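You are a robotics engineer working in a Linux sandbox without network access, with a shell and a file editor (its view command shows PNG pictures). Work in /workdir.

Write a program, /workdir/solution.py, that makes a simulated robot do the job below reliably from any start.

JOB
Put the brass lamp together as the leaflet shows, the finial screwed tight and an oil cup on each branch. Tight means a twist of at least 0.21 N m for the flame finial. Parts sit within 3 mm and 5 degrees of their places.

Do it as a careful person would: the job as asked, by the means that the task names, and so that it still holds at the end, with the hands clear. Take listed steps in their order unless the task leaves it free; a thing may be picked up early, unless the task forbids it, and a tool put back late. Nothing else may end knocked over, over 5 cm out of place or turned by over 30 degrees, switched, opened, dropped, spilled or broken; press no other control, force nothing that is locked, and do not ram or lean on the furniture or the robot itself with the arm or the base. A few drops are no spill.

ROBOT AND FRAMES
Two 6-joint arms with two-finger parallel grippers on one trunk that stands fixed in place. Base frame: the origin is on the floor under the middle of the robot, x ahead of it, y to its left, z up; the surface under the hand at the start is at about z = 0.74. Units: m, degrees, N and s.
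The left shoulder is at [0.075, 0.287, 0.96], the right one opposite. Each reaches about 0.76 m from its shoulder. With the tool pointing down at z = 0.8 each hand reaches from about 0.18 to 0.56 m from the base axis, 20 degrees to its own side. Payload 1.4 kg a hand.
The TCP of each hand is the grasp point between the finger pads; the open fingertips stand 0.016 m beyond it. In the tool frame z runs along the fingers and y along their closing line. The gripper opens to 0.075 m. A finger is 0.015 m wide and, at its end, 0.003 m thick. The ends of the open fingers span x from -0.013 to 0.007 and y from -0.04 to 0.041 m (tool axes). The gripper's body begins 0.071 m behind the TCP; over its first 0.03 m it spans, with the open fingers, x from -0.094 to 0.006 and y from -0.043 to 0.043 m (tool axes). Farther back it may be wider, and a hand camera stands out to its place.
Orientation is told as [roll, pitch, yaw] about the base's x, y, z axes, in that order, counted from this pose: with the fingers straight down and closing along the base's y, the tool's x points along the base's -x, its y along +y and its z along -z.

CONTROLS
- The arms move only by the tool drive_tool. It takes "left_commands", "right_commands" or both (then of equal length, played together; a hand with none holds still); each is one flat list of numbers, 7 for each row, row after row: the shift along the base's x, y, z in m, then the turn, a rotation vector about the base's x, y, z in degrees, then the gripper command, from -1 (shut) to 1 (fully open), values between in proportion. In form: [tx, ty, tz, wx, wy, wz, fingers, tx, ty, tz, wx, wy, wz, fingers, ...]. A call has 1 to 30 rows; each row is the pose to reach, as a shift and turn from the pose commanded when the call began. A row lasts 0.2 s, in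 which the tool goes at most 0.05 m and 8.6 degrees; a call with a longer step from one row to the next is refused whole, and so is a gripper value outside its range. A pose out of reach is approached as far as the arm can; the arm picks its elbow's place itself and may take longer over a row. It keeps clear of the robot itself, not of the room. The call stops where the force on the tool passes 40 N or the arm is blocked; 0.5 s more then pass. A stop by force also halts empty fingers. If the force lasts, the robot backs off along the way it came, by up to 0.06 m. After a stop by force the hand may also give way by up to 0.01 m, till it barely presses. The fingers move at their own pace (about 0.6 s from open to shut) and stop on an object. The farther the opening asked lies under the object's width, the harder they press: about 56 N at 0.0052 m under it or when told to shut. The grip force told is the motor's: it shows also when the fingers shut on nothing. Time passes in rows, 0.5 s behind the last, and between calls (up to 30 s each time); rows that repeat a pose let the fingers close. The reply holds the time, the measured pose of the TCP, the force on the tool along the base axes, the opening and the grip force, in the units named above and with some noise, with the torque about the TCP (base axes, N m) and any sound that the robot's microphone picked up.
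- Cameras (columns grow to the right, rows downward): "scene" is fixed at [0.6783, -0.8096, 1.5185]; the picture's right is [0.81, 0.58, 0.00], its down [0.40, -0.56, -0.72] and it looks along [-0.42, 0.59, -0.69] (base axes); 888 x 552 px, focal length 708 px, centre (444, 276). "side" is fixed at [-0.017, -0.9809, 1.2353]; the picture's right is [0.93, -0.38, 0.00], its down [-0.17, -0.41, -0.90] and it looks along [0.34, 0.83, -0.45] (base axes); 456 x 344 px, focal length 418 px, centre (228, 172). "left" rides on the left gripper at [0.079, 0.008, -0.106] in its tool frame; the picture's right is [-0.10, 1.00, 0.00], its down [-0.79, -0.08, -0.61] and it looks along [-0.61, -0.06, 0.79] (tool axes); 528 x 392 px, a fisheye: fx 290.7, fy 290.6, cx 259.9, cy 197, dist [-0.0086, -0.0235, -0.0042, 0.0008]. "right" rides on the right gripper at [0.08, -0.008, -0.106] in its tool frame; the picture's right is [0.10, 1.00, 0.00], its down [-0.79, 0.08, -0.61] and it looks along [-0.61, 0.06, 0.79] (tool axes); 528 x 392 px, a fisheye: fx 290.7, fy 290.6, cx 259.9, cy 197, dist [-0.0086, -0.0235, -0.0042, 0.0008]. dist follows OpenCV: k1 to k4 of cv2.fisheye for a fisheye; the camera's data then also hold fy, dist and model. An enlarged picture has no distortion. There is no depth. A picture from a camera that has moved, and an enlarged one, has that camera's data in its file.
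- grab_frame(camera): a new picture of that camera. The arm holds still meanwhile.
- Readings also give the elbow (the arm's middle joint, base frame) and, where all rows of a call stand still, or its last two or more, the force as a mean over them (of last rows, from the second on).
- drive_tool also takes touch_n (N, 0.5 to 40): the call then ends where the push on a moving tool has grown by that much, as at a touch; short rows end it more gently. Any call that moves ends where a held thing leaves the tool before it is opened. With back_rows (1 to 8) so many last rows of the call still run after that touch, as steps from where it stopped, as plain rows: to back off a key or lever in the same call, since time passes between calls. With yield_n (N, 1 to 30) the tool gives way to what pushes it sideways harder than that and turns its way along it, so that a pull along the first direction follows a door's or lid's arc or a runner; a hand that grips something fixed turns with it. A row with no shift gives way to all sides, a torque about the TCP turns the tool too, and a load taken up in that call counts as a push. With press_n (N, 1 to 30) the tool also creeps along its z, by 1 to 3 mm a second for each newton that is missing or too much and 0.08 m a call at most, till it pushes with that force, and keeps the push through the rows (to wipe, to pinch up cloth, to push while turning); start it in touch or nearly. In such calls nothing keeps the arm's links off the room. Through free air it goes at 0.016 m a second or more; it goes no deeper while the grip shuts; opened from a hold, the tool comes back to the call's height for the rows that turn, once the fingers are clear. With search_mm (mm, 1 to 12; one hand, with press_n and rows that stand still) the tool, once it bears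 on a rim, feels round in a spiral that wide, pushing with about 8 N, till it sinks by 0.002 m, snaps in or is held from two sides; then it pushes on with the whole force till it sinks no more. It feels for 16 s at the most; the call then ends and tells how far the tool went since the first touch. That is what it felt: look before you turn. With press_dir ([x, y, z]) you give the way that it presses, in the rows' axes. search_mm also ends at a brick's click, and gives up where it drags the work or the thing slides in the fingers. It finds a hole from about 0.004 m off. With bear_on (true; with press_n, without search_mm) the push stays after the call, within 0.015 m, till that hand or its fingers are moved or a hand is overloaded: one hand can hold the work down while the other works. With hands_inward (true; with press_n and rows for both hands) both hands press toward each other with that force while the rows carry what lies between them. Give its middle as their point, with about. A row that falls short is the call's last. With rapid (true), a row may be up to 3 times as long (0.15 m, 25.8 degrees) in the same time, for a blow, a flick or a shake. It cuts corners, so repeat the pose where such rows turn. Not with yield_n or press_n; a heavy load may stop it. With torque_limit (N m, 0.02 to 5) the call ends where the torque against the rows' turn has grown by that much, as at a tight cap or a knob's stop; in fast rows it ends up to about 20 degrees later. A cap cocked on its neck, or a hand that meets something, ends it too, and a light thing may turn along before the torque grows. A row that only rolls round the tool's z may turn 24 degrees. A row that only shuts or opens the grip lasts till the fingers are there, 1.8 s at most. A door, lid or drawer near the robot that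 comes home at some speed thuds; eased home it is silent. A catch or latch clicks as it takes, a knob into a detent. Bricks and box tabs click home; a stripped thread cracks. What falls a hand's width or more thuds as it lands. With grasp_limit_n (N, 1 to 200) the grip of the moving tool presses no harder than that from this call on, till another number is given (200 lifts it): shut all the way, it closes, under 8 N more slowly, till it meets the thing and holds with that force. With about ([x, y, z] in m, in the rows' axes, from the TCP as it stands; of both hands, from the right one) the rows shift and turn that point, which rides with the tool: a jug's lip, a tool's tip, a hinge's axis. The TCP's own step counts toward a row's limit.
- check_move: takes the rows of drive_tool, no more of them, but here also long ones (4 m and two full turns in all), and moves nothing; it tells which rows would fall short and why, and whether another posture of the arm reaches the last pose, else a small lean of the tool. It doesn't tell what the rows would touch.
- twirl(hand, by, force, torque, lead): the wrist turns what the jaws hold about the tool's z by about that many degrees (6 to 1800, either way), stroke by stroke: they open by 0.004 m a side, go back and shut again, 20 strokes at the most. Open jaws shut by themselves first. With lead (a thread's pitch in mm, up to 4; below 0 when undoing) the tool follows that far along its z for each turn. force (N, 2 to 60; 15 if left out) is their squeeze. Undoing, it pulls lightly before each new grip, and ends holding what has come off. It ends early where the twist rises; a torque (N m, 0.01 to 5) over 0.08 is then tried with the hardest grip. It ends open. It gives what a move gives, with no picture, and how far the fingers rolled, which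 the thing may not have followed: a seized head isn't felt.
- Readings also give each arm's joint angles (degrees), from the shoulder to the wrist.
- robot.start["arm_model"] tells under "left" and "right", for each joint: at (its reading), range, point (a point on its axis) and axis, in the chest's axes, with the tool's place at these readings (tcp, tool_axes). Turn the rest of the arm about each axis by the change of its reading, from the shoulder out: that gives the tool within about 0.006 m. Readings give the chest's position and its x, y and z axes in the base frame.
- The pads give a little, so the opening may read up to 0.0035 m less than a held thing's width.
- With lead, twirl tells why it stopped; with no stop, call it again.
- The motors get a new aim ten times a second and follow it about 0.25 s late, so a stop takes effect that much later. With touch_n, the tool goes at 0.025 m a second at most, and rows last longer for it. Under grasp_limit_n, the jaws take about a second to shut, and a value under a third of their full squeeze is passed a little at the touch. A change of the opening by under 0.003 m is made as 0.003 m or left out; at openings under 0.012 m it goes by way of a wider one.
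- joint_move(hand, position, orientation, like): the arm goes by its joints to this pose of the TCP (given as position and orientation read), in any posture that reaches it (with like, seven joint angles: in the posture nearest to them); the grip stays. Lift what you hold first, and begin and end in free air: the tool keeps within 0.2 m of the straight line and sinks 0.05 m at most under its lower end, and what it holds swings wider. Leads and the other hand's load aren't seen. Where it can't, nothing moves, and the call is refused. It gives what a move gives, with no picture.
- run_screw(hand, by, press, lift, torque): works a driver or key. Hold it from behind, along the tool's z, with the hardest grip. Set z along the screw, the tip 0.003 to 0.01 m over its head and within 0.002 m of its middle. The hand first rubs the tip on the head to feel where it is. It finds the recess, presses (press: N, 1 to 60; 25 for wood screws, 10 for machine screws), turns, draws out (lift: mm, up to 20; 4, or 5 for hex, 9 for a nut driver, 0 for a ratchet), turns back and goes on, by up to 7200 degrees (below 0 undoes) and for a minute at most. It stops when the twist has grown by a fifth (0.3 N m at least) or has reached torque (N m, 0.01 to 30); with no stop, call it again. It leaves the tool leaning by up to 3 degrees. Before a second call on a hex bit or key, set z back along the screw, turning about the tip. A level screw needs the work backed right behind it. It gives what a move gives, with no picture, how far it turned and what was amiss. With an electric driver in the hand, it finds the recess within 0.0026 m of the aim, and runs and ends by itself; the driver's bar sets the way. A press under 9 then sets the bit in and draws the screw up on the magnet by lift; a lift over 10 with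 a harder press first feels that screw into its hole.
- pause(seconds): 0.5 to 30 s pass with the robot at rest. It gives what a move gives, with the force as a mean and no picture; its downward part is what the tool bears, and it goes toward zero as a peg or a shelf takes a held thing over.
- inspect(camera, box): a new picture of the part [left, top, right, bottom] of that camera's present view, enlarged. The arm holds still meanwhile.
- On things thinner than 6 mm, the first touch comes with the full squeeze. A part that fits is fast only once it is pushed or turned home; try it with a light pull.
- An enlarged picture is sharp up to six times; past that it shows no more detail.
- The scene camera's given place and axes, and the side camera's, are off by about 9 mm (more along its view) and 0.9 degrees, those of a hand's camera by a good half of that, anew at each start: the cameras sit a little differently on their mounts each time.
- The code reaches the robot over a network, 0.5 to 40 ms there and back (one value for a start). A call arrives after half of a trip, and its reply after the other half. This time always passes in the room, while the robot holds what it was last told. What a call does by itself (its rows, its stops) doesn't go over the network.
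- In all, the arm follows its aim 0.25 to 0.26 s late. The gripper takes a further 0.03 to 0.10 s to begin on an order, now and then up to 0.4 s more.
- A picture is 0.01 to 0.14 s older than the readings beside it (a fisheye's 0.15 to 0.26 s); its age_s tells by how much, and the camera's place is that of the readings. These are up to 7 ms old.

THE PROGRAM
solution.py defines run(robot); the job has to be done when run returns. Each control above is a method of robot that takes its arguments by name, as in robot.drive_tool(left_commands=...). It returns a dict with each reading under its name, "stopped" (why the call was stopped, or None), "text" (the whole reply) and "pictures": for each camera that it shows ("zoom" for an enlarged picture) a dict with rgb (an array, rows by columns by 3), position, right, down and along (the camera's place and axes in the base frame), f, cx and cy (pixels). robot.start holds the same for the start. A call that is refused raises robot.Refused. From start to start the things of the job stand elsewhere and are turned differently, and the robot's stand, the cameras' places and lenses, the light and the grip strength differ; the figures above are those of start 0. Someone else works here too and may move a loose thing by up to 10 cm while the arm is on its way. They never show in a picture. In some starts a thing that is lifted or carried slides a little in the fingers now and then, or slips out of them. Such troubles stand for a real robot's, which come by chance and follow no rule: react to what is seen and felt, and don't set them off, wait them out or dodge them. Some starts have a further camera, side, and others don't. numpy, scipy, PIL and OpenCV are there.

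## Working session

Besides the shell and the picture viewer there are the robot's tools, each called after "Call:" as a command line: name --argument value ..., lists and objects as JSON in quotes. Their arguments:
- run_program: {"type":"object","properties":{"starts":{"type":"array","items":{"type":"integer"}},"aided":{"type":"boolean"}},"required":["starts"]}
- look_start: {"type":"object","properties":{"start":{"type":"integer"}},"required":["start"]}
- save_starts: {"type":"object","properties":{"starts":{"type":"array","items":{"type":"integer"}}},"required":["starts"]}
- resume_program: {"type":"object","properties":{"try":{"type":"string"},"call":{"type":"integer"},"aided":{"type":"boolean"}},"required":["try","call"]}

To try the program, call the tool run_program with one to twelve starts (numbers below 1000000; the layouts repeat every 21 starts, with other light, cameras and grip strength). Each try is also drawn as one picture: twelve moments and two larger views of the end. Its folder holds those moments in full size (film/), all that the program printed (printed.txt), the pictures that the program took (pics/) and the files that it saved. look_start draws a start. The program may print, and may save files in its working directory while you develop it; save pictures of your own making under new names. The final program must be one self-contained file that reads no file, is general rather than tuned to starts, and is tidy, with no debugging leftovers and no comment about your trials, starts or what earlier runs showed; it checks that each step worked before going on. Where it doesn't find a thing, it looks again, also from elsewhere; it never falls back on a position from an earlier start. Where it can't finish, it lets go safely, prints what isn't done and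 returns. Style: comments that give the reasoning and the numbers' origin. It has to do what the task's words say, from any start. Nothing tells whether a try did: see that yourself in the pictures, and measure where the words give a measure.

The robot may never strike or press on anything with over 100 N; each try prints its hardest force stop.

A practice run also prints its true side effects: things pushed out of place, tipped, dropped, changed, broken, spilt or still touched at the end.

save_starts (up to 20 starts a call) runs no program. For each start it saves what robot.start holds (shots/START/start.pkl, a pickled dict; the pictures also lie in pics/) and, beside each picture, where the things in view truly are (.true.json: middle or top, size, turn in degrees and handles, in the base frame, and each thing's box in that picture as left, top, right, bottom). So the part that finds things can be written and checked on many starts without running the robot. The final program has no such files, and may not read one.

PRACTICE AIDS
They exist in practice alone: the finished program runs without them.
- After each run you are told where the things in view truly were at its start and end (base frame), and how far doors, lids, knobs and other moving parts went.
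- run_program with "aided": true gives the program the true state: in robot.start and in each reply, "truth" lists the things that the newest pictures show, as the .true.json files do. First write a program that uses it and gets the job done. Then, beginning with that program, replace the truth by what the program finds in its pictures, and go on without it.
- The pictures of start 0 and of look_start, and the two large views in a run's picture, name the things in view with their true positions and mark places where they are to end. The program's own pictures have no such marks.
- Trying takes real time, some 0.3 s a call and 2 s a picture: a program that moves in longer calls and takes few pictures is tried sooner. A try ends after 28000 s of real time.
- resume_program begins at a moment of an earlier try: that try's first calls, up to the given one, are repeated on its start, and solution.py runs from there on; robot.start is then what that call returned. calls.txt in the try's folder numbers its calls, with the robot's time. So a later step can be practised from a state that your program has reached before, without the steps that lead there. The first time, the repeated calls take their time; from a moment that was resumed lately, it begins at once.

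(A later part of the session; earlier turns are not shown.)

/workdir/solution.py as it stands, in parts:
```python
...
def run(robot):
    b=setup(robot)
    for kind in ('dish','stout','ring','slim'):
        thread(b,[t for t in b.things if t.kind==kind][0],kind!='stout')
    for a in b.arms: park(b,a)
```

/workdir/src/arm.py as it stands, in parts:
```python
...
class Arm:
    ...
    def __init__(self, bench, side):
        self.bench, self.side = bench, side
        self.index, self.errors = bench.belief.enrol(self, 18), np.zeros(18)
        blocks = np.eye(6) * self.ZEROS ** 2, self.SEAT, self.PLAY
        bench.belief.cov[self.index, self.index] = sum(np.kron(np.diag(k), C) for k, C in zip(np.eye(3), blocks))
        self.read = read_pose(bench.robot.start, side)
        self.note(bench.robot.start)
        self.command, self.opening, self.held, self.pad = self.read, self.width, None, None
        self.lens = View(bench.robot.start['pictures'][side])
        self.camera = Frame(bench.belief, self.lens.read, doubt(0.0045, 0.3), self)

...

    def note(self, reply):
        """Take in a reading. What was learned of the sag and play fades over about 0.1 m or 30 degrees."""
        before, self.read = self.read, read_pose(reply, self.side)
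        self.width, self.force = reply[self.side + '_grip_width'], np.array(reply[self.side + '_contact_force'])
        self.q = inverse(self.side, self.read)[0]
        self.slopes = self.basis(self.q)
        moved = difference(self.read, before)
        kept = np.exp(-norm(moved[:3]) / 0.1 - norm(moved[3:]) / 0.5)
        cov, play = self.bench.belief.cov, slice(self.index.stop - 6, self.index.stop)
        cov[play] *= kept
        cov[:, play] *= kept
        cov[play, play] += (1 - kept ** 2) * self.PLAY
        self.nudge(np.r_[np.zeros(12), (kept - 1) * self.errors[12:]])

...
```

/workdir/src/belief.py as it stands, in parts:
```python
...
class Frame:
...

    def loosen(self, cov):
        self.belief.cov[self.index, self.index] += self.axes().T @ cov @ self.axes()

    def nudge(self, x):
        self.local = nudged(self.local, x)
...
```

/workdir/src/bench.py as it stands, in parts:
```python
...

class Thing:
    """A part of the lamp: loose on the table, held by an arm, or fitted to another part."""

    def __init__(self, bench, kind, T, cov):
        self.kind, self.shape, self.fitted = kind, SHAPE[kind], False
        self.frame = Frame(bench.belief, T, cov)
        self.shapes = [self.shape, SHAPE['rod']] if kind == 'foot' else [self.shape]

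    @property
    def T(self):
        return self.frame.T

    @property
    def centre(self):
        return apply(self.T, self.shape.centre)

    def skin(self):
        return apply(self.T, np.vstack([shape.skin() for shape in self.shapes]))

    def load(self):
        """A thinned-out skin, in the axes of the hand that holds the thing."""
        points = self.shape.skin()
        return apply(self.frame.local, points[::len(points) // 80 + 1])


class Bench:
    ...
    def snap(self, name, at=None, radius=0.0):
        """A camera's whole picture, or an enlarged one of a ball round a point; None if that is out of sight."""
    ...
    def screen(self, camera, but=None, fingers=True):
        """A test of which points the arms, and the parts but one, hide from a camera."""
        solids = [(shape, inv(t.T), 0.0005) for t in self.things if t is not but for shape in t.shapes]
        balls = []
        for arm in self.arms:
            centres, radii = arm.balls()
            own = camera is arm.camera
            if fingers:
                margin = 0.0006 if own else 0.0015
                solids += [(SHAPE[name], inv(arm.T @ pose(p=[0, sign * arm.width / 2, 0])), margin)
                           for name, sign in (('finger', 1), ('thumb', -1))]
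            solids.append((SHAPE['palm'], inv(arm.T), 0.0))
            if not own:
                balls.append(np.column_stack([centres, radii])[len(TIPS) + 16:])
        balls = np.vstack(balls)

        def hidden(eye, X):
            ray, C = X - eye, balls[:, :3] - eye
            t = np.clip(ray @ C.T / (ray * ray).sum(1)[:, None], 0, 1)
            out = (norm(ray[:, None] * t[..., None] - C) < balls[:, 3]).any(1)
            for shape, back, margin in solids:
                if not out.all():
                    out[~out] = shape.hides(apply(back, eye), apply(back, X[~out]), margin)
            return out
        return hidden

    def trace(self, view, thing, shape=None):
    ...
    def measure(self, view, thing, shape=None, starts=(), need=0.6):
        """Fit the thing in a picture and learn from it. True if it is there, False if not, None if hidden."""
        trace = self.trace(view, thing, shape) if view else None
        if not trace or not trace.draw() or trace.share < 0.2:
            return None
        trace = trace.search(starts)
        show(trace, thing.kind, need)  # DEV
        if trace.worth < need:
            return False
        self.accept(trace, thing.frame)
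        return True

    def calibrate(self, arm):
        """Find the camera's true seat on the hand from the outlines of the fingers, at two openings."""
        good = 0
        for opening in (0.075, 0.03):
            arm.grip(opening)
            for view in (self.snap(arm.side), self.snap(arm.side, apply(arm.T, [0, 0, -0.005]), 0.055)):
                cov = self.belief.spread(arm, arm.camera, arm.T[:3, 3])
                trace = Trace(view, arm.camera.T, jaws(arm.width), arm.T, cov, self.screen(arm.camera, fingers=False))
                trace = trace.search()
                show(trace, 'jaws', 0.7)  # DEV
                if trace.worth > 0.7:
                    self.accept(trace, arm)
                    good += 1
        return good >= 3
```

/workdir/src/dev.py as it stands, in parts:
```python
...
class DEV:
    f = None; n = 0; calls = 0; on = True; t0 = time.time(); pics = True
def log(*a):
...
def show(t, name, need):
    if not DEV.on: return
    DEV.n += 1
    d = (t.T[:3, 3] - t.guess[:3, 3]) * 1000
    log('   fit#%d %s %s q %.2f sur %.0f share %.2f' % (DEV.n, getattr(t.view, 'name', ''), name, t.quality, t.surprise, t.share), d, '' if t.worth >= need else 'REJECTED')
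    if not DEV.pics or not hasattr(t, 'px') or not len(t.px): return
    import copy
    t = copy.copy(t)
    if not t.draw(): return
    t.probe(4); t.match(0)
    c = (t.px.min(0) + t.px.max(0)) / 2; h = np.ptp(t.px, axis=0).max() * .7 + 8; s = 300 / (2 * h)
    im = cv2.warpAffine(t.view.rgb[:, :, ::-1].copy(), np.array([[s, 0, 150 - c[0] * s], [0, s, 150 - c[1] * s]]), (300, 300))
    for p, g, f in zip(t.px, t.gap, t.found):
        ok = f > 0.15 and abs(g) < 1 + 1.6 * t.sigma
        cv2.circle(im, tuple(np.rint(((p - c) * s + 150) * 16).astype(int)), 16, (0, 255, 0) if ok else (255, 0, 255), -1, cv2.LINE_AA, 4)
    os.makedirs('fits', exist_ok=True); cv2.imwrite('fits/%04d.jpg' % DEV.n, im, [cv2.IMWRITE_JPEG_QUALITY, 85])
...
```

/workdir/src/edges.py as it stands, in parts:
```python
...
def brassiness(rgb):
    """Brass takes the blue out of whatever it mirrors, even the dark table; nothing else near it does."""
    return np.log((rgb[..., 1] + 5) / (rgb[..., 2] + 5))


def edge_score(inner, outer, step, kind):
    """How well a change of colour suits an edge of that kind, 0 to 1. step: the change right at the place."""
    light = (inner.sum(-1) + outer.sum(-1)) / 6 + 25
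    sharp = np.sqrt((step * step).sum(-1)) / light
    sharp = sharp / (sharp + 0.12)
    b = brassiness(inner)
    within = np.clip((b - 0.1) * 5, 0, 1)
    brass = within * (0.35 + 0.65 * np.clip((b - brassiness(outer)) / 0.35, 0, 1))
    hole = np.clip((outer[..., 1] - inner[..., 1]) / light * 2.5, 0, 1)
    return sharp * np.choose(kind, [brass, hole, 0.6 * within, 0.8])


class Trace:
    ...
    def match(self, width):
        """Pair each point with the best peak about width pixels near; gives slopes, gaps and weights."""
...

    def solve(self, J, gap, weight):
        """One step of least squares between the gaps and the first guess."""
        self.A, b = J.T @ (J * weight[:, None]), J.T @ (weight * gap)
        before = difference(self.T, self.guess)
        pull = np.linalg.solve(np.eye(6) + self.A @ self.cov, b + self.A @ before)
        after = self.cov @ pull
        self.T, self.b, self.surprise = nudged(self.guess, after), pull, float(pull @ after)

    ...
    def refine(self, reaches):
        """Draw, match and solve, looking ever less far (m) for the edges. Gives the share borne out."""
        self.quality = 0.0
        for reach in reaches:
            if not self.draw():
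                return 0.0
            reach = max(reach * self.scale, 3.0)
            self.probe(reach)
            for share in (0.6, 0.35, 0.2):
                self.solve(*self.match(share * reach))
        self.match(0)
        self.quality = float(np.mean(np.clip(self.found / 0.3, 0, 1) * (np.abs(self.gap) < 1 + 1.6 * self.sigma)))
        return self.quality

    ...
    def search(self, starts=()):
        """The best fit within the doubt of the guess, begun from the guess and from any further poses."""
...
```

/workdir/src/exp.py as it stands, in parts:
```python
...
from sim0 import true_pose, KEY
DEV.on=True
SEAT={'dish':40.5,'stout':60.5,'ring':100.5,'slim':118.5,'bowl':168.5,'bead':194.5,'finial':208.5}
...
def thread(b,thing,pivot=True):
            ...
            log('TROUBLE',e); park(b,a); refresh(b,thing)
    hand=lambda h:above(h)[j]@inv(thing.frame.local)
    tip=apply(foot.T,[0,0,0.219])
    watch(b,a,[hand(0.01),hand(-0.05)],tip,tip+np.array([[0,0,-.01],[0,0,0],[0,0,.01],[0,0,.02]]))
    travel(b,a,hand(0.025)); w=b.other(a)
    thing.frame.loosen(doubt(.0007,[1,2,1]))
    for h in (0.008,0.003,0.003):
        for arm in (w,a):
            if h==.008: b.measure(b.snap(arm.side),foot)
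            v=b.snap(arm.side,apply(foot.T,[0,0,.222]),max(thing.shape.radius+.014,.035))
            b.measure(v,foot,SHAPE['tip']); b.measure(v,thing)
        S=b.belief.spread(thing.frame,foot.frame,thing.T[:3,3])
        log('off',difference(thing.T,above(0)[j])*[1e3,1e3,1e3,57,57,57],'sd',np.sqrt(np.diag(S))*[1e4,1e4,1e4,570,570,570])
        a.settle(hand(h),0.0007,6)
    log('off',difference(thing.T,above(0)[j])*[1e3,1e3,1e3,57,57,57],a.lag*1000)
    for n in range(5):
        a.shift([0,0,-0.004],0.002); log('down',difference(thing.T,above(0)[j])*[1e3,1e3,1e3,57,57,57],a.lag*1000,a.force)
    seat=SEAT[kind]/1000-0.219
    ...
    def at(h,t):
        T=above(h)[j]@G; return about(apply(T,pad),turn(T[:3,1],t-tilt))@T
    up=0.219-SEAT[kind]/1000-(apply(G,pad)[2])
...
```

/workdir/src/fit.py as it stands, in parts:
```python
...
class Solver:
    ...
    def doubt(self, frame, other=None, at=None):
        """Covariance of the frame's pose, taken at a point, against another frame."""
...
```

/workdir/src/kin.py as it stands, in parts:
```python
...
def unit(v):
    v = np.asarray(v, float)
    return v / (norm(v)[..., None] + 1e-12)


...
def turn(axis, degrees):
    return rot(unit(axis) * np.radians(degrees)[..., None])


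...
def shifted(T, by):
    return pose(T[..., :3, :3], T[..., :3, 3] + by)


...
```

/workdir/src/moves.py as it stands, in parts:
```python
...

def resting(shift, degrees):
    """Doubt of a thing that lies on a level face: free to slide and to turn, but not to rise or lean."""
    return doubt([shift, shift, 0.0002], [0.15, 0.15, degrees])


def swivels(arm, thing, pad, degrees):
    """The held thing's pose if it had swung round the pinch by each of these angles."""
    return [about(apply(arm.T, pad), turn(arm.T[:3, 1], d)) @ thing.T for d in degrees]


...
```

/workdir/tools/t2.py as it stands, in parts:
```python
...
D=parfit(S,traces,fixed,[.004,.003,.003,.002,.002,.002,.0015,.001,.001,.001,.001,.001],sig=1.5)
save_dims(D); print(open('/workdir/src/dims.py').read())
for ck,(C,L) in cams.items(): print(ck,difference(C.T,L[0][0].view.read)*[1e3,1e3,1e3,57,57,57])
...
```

View /workdir/v/p.png

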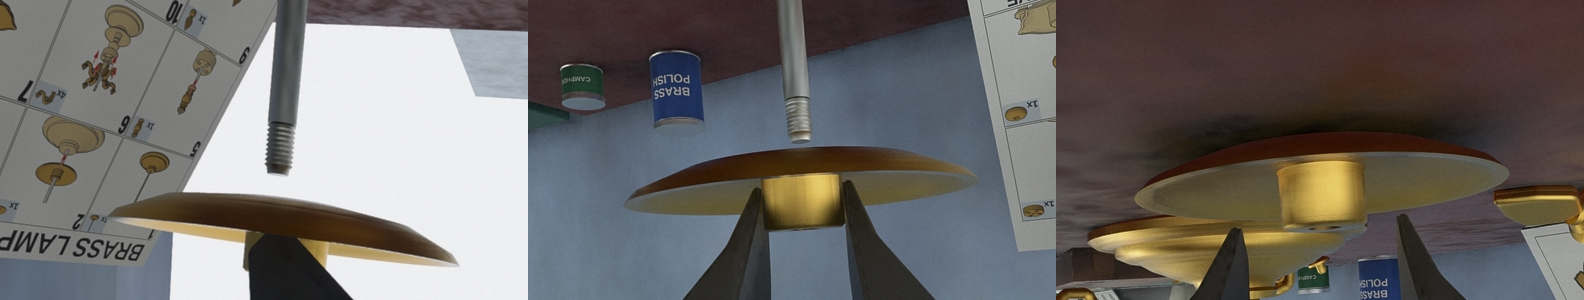

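```bash
cd /workdir; python - <<'E'
s=open('src/edges.py').read()
s=s.replace("""    within = np.clip((b - 0.1) * 5, 0, 1)
    brass = within * (0.35 + 0.65 * np.clip((b - brassiness(outer)) / 0.35, 0, 1))
""","""    within = np.clip(0.5 + 2.5 * b, 0.35, 1)    # never nothing: at a grazing angle brass looks white
    brass = within * (0.55 + 0.45 * np.clip((b - brassiness(outer)) / 0.35, -0.6, 1))
""")
s=s.replace('''    def solve(self, J, gap, weight):
        """One step of least squares between the gaps and the first guess."""
        self.A, b = J.T @ (J * weight[:, None]), J.T @ (weight * gap)
''','''    def solve(self, J, gap, weight, swell=0.0):
        """One step of least squares between the gaps and the first guess.

        The whole outline may be swollen by some pixels, so a thin thing's width says little of its distance."""
        self.A, b = J.T @ (J * weight[:, None]), J.T @ (weight * gap)
        if swell:
            alike = weight * (self.kind != CREASE)
            share = J.T @ alike / (alike.sum() + swell ** -2)
            self.A, b = self.A - np.outer(share, J.T @ alike), b - share * (alike @ gap)
''').replace("self.solve(*self.match(share * reach))","self.solve(*self.match(share * reach), 0.6 * self.sigma)")
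open('src/edges.py','w').write(s)
s=open('src/bench.py').read()
s=s.replace("for opening in (0.075, 0.03):","for opening in (0.03, 0.06):")
s=s.replace("trace = trace.search()\n","ray = unit(arm.T[:3, 3] - arm.camera.T[:3, 3])\n                trace = trace.search([] if good else [shifted(arm.T, ray * d) for d in (-0.008, 0.008)])\n")
s=s.replace("""        trace = trace.search(starts)
        show(trace, thing.kind, need)  # DEV
        if trace.worth < need:
            return False
""","""        trace = trace.search(starts)
        show(trace, thing.kind if shape is None else 'tip', need)  # DEV
        if trace.worth < need:
            # The filter may have been too sure. Only a clear match is believed against it.
            before = self.belief.cov.copy()
            thing.frame.loosen(doubt(0.003, 3) if thing.frame.parent in self.arms else resting(0.003, 2))
            for arm in self.arms:
                arm.loosen(doubt(0.003, 0.5))
            trace = self.trace(view, thing, shape).search(starts)
            show(trace, 'again', need + 0.12)  # DEV
            if trace.worth < need + 0.12:
                self.belief.cov = before
                return False
""")
m=open('src/moves.py').read(); a=m.index("def resting("); b=m.index("def swivels(")
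s=s.replace("class Thing:",m[a:b]+"class Thing:"); m=m[:a]+m[b:]; open('src/moves.py','w').write(m)
open('src/bench.py','w').write(s)
s=open('src/arm.py').read()
s=s.replace("""        cov, play = self.bench.belief.cov, slice(self.index.stop - 6, self.index.stop)
        cov[play] *= kept
        cov[:, play] *= kept
        cov[play, play] += (1 - kept ** 2) * self.PLAY
""","""        self.bench.belief.cov[self.loose] *= kept
        self.bench.belief.cov[:, self.loose] *= kept
        self.loosen((1 - kept ** 2) * self.PLAY)
""").replace("        blocks = np.eye(6)","        self.loose = slice(self.index.stop - 6, self.index.stop)\n        blocks = np.eye(6)")
s=s.replace("    def note(self, reply):","    def loosen(self, cov):\n        self.bench.belief.cov[self.loose, self.loose] += cov\n\n    def note(self, reply):")
open('src/arm.py','w').write(s)
s=open('src/dev.py').read()
s=s.replace("    if not DEV.pics or","""    if DEV.dump and t.view.dist is None and name!='jaws' and t.scale>2500:
        import pickle; os.makedirs('dump',exist_ok=True); v=t.view
        pickle.dump(dict(name=name,png=cv2.imencode('.png',v.rgb)[1],f=v.f,c=v.c,C=t.camera,T=t.T,q=t.quality,cam=v.name,solids=getattr(t.hidden,'solids',None)),open('dump/%04d.pkl'%DEV.n,'wb'))
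    if not DEV.pics or""").replace("pics = True","pics = True; dump = False")
open('src/dev.py','w').write(s)
s=open('src/bench.py').read()
s=s.replace("        return hidden\n","        hidden.solids = [([k for k in SHAPE if SHAPE[k] is s][0], b, m) for s, b, m in solids]  # DEV\n        return hidden\n")
open('src/bench.py','w').write(s)
s=open('src/exp.py').read()
s=s.replace("turn(T[:3,1],t-tilt)","turn(T[:3,1],tilt-t)").replace("DEV.on=True","DEV.on=DEV.dump=True").replace("            if h==.008: b.measure(b.snap(arm.side),foot)\n","")
open('src/exp.py','w').write(s)
s=open('src/dims.py').read()
import re
s=re.sub(r" 'dish':.*\n"," 'dish': [(10.0, 0.0), (27.0, 1.6), (41.0, 4.6), (49.94, 10.5), (50.07, 11.01), (12.0, 19.0), (11.0, 20.0), (4.48, 20.0)],\n",s)
open('src/dims.py','w').write(s)
E
sed -i "s/for kind in ('dish','stout','ring','slim'):/for kind in ('dish','stout','ring','slim','bowl','bead'):/" solution.py
```

```text
(no output)
```

Call:
run_program --starts '[5]' --aided true

```text
start 5: the program crashed; ended at 148 s after 127 calls; force stops 0; side effects: none; picture: runs/010_start5/film.png
truly, at the start (base frame, m): lamp foot middle [0.528, 0.065, 0.849], turned -97.0 degrees; drip dish middle [0.485, 0.224, 0.75], turned -100.0 degrees; stout lamp stem middle [0.345, 0.487, 0.76], turned 14.0 degrees; branch ring middle [0.317, 0.06, 0.749], turned -8.0 degrees; slim lamp stem middle [0.341, 0.228, 0.765], turned -113.0 degrees; star oil bowl middle [0.437, 0.486, 0.753], turned -176.0 degrees; lamp bead middle [0.624, 0.316, 0.747], turned -127.0 degrees; lamp branch middle [0.588, -0.31, 0.748], turned 19.0 degrees; small oil cup middle [0.463, -0.362, 0.754], turned -148.0 degrees; lamp branch middle [0.47, -0.176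, 0.767], turned -10.0 degrees; small oil cup middle [0.399, 0.091, 0.754], turned 98.0 degrees; lamp branch middle [0.635, -0.07, 0.753], turned 11.0 degrees; small oil cup middle [0.348, -0.201, 0.754], turned -109.0 degrees; lamp branch middle [0.345, -0.056, 0.748], turned 129.0 degrees; small oil cup middle [0.41, -0.084, 0.754], turned 33.0 degrees; flame finial middle [0.615, 0.206, 0.749], turned -76.0 degrees
truly, at the end (base frame, m): lamp foot middle [0.528, 0.065, 0.849], turned -97.0 degrees; drip dish middle [0.527, 0.065, 0.79], turned -65.0 degrees; stout lamp stem middle [0.528, 0.065, 0.82], turned -78.0 degrees; branch ring middle [0.369, 0.041, 0.749], turned -9.0 degrees; slim lamp stem middle [0.341, 0.228, 0.765], turned -113.0 degrees; star oil bowl middle [0.437, 0.486, 0.753], turned -176.0 degrees; lamp bead middle [0.624, 0.316, 0.747], turned -127.0 degrees; lamp branch middle [0.588, -0.31, 0.748], turned 19.0 degrees; small oil cup middle [0.463, -0.362, 0.754], turned -148.0 degrees; lamp branch middle [0.47, -0.176, 0.767], turned -10.0 degrees; small oil cup middle [0.399, 0.091, 0.754], turned 98.0 degrees; lamp branch middle [0.635, -0.07, 0.753], turned 11.0 degrees; small oil cup middle [0.348, -0.201, 0.754], turned -109.0 degrees; lamp branch middle [0.345, -0.056, 0.748], turned 129.0 degrees; small oil cup middle [0.41, -0.084, 0.754], turned 33.0 degrees; flame finial middle [0.615, 0.206, 0.749], turned -76.0 degrees
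Traceback (most recent call last):
  File "solution.py", line 6, in run
    thread(b,[t for t in b.things if t.kind==kind][0],kind!='stout')
    ~~~~~~^^^^^^^^^^^^^^^^^^^^^^^^^^^^^^^^^^^^^^^^^^^^^^^^^^^^^^^^^^
  File "/workdir/src/exp.py", line 50, in thread
    travel(b,a,hand(0.025)); w=b.other(a)
    ~~~~~~^^^^^^^^^^^^^^^^^
  File "/workdir/src/space.py", line 93, in travel
    raise Trouble(f'a pose is out of the {arm.side} arm\'s reach')
kin.Trouble: a pose is out of the left arm's reach
```

```bash
cd /workdir; cat $(ls -d runs/* | tail -1)/log.txt | grep -v "fit#.*q [01]\.[089].*\] $" | cut -c1-120 | tail -n +8 | head -130
```

```text
  23    fit#29 left dish q 0.79 sur 8 share 1.00 [-1.5 -2.1 -0.8] 
  25 before close [ 0.1  0.1  1.  -2.6 -3.6  0.9] [-1.1 -0.   2. ]
  26 closed 24.1 24.0
  28 in hand 24.1 [ 1.2 -0.3  0.1  0.3  0.6 -0.1]
  28 watch 60 5 0.22 1.51
  31    fit#32 right dish q 0.60 sur 1 share 0.87 [-0.7  0.3 -1.7] REJECTED
  31    fit#33 right again q 0.53 sur 0 share 0.88 [-0.6  2.9 -2. ] REJECTED
  32 off [-1.5  1.1 17.7  1.3  1.7 -0.5] sd [16.7  9.2  7.4  4.2  4.4 21.7]
  39    fit#37 right dish q 0.43 sur 7 share 0.90 [ 2.1  0.2 -2.5] REJECTED
  39    fit#38 right again q 0.74 sur 1 share 0.90 [-2.   3.1 -4. ] 
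  40 off [-2.3 -0.5  7.7  0.2  0.2 -0.2] sd [18.4  9.7  6.2  4.3  4.6 34.1]
  47    fit#42 right dish q 0.72 sur 4 share 0.85 [-0.2  0.2  1. ] 
  48 off [-1.1 -0.2  8.1 -0.4 -0.6  0.3] sd [ 4.6  3.6  2.4  3.3  3.5 30.3]
  54 off [ 3.4 -0.8 -4.8  0.   0.3  0.1] [ 9.6 -6.7 -1. ]
  55 down [ 3.9 -0.1 -5.7 -0.   0.2  0.2] [10.1 -6.   2.1] [ 4.1 -1.4  0. ]
  56 down [ 3.8 -0.7 -5.9 -0.2 -0.   0.2] [ 9.8 -6.5  5.9] [ 3.6 -1.6  0.5]
  57 down [ 3.5 -1.2 -8.4 -0.3 -0.3  0.1] [ 9.3 -6.9  7.4] [ 3.2 -1.6 -0.8]
  58 down [  4.2  -0.6 -10.8  -0.4  -0.5   0.2] [ 9.9 -6.3  9. ] [ 0.9  0.9 -0.4]
  59 down [  4.   -1.2 -13.   -0.5  -0.7   0.2] [ 9.5 -6.9 10.8] [ 3.1 -1.4  0.4]
  59 tilt 51.14 66 -0.18 -0.18 35.18
  62 pivoted [ 1.3 -1.4 -4.1] [ 3.4 -2.6 -1.5] 24.8
  63 lower -0.09 [ 0.8 -1.9  2.3] [ 2.5 -0.1 -0.3]
  64 lower -0.13 [ 1.4 -1.5  1.8] [1.6 0.  0.8]
  65 lower -0.18 [ 2.3 -1.5  6.3] [ 2.1 -0.8 -0.7]
  68    fit#45 left dish q 0.66 sur 19 share 0.91 [-3.2 -0.7  6. ] REJECTED
  68 seat [ 0.5 -2.   0.2 -0.1  0.1 -0.1]
  68 PLAN stout 0.42 left 2380 0 50.0
  76 before close [ 0.7 -0.4  0.3  0.7  0.5 -3.1] [ 1.3 -0.6  1.4]
  77 closed 38.0 38.7
  79 in hand 38.0 [-1.7  0.1  0.8 -0.   1.9  0. ]
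  79 watch 72 5 0.22 1.56
  82    fit#51 right stout q 0.77 sur 13 share 0.57 [-4.   2.5 -3.4] 
  83    fit#53 left stout q 0.73 sur 6 share 0.56 [0.1 0.1 0.9] 
  83 off [-11.1   7.6  11.4   2.    1.4   0.6] sd [ 2.8  2.9  2.4  6.1  5.6 22. ]
  90    fit#55 right stout q 0.53 sur 1 share 0.64 [ 0.4 -0.2 -0.7] REJECTED
  90    fit#56 right again q 0.79 sur 1 share 0.62 [ 4.9 -2.5 -2. ] 
  91 off [ 5.2 -3.6 10.  -0.  -0.8  0.2] sd [19.8  9.6  5.5  6.8  6.6 36.3]
  99 off [-0.7  0.3  3.8 -0.3 -0.6  0.5] sd [ 2.1  2.1  2.   4.7  4.5 34.8]
 102 off [-0.2  0.   3.4 -0.  -0.  -0.2] [-3.4  0.8 -6.1]
 103 down [-0.3  0.  -0.3 -0.  -0.  -0.1] [-3.6  0.8 -5.7] [ 0.5  0.2 -0.6]
 104 down [ 0.   0.2 -2.9  0.   0.1 -0.1] [-3.3  0.9 -4.2] [ 0.2 -0.6 -1.4]
 105 down [-0.3 -0.3 -6.4 -0.   0.  -0.2] [-3.7  0.4 -3.7] [-0.3 -0.3 -0.5]
 106 down [  0.2  -0.1 -10.7  -0.    0.   -0.1] [-3.3  0.6 -3.9] [ 0.4 -0.7 -1. ]
 107 down [  0.4  -0.2 -14.4  -0.1   0.1  -0.1] [-3.2  0.5 -3.5] [ 0.6 -1.2 -0.3]
 107 tilt 51.29 51.29 -0.1 -0.16 64.13
 108 lower -0.05 [ 0.2 -1.1  2. ] [ 0.9 -0.7 -0.3]
 109 lower -0.08 [ 0.3 -1.7  1.2] [ 1.4 -0.3  0.8]
 110 lower -0.1 [ 1.1 -1.4  4. ] [ 2.4 -1.5  0.4]
 113    fit#63 left stout q 0.61 sur 23 share 0.88 [-0.2 -4.3  4.5] REJECTED
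 113 seat [-0.1 -2.1  0.1 -0.1  0.  -0.1]
 113 PLAN ring 1.14 left 1661 4 40.03
 116 astray left None [ 33.5  -4.7   9.9 -36.1  32.2 -95.8] [ 2.3 -2.1  0.7] [ 53.   15.9 130.1   6.8 121.5  45.9]
 116 TROUBLE the left arm was stopped or fell short
 118 PLAN ring 1.13 left 1661 4 40.0
 120 astray left None [29.6 37.9 15.2 28.5 61.4 62.8] [-0.8  0.3  1.4] [ 50.   13.5 131.2  15.6 125.1  51.8]
 120 TROUBLE the left arm was stopped or fell short
 122 PLAN ring 1.13 left 1661 4 40.0
 124 astray left None [30.7 31.  17.8 22.7 50.4 58.9] [0.8 0.5 0.8] [ 50.9  13.9 130.2  15.9 125.6  52.4]
 124 TROUBLE the left arm was stopped or fell short
 126 watch 72 20 0.22 1.29
```

```bash
cd /workdir; ls; wc -l src/*.py tools/*.py
```

```text
pics
runs
shots
solution.py
src
start0
tools
v
   164 src/arm.py
    46 src/arm0.py
    95 src/belief.py
   151 src/bench.py
    35 src/dev.py
    14 src/dims.py
   179 src/edges.py
    80 src/exp.py
   251 src/fit.py
    88 src/grips.py
   141 src/kin.py
    76 src/models.py
    83 src/moves.py
   193 src/shapes.py
   100 src/space.py
    44 src/view.py
    32 tools/dbg.py
     4 tools/fits.py
   103 tools/kin_old.py
    14 tools/mont.py
    47 tools/parfit.py
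     5 tools/pics.py
    17 tools/rect.py
    27 tools/sim0.py
    33 tools/t1.py
    40 tools/t2.py
    38 tools/t3.py
    16 tools/t4.py
    32 tools/t5.py
    17 tools/t6.py
    13 tools/t7.py
    11 tools/t8.py
  2189 total
```

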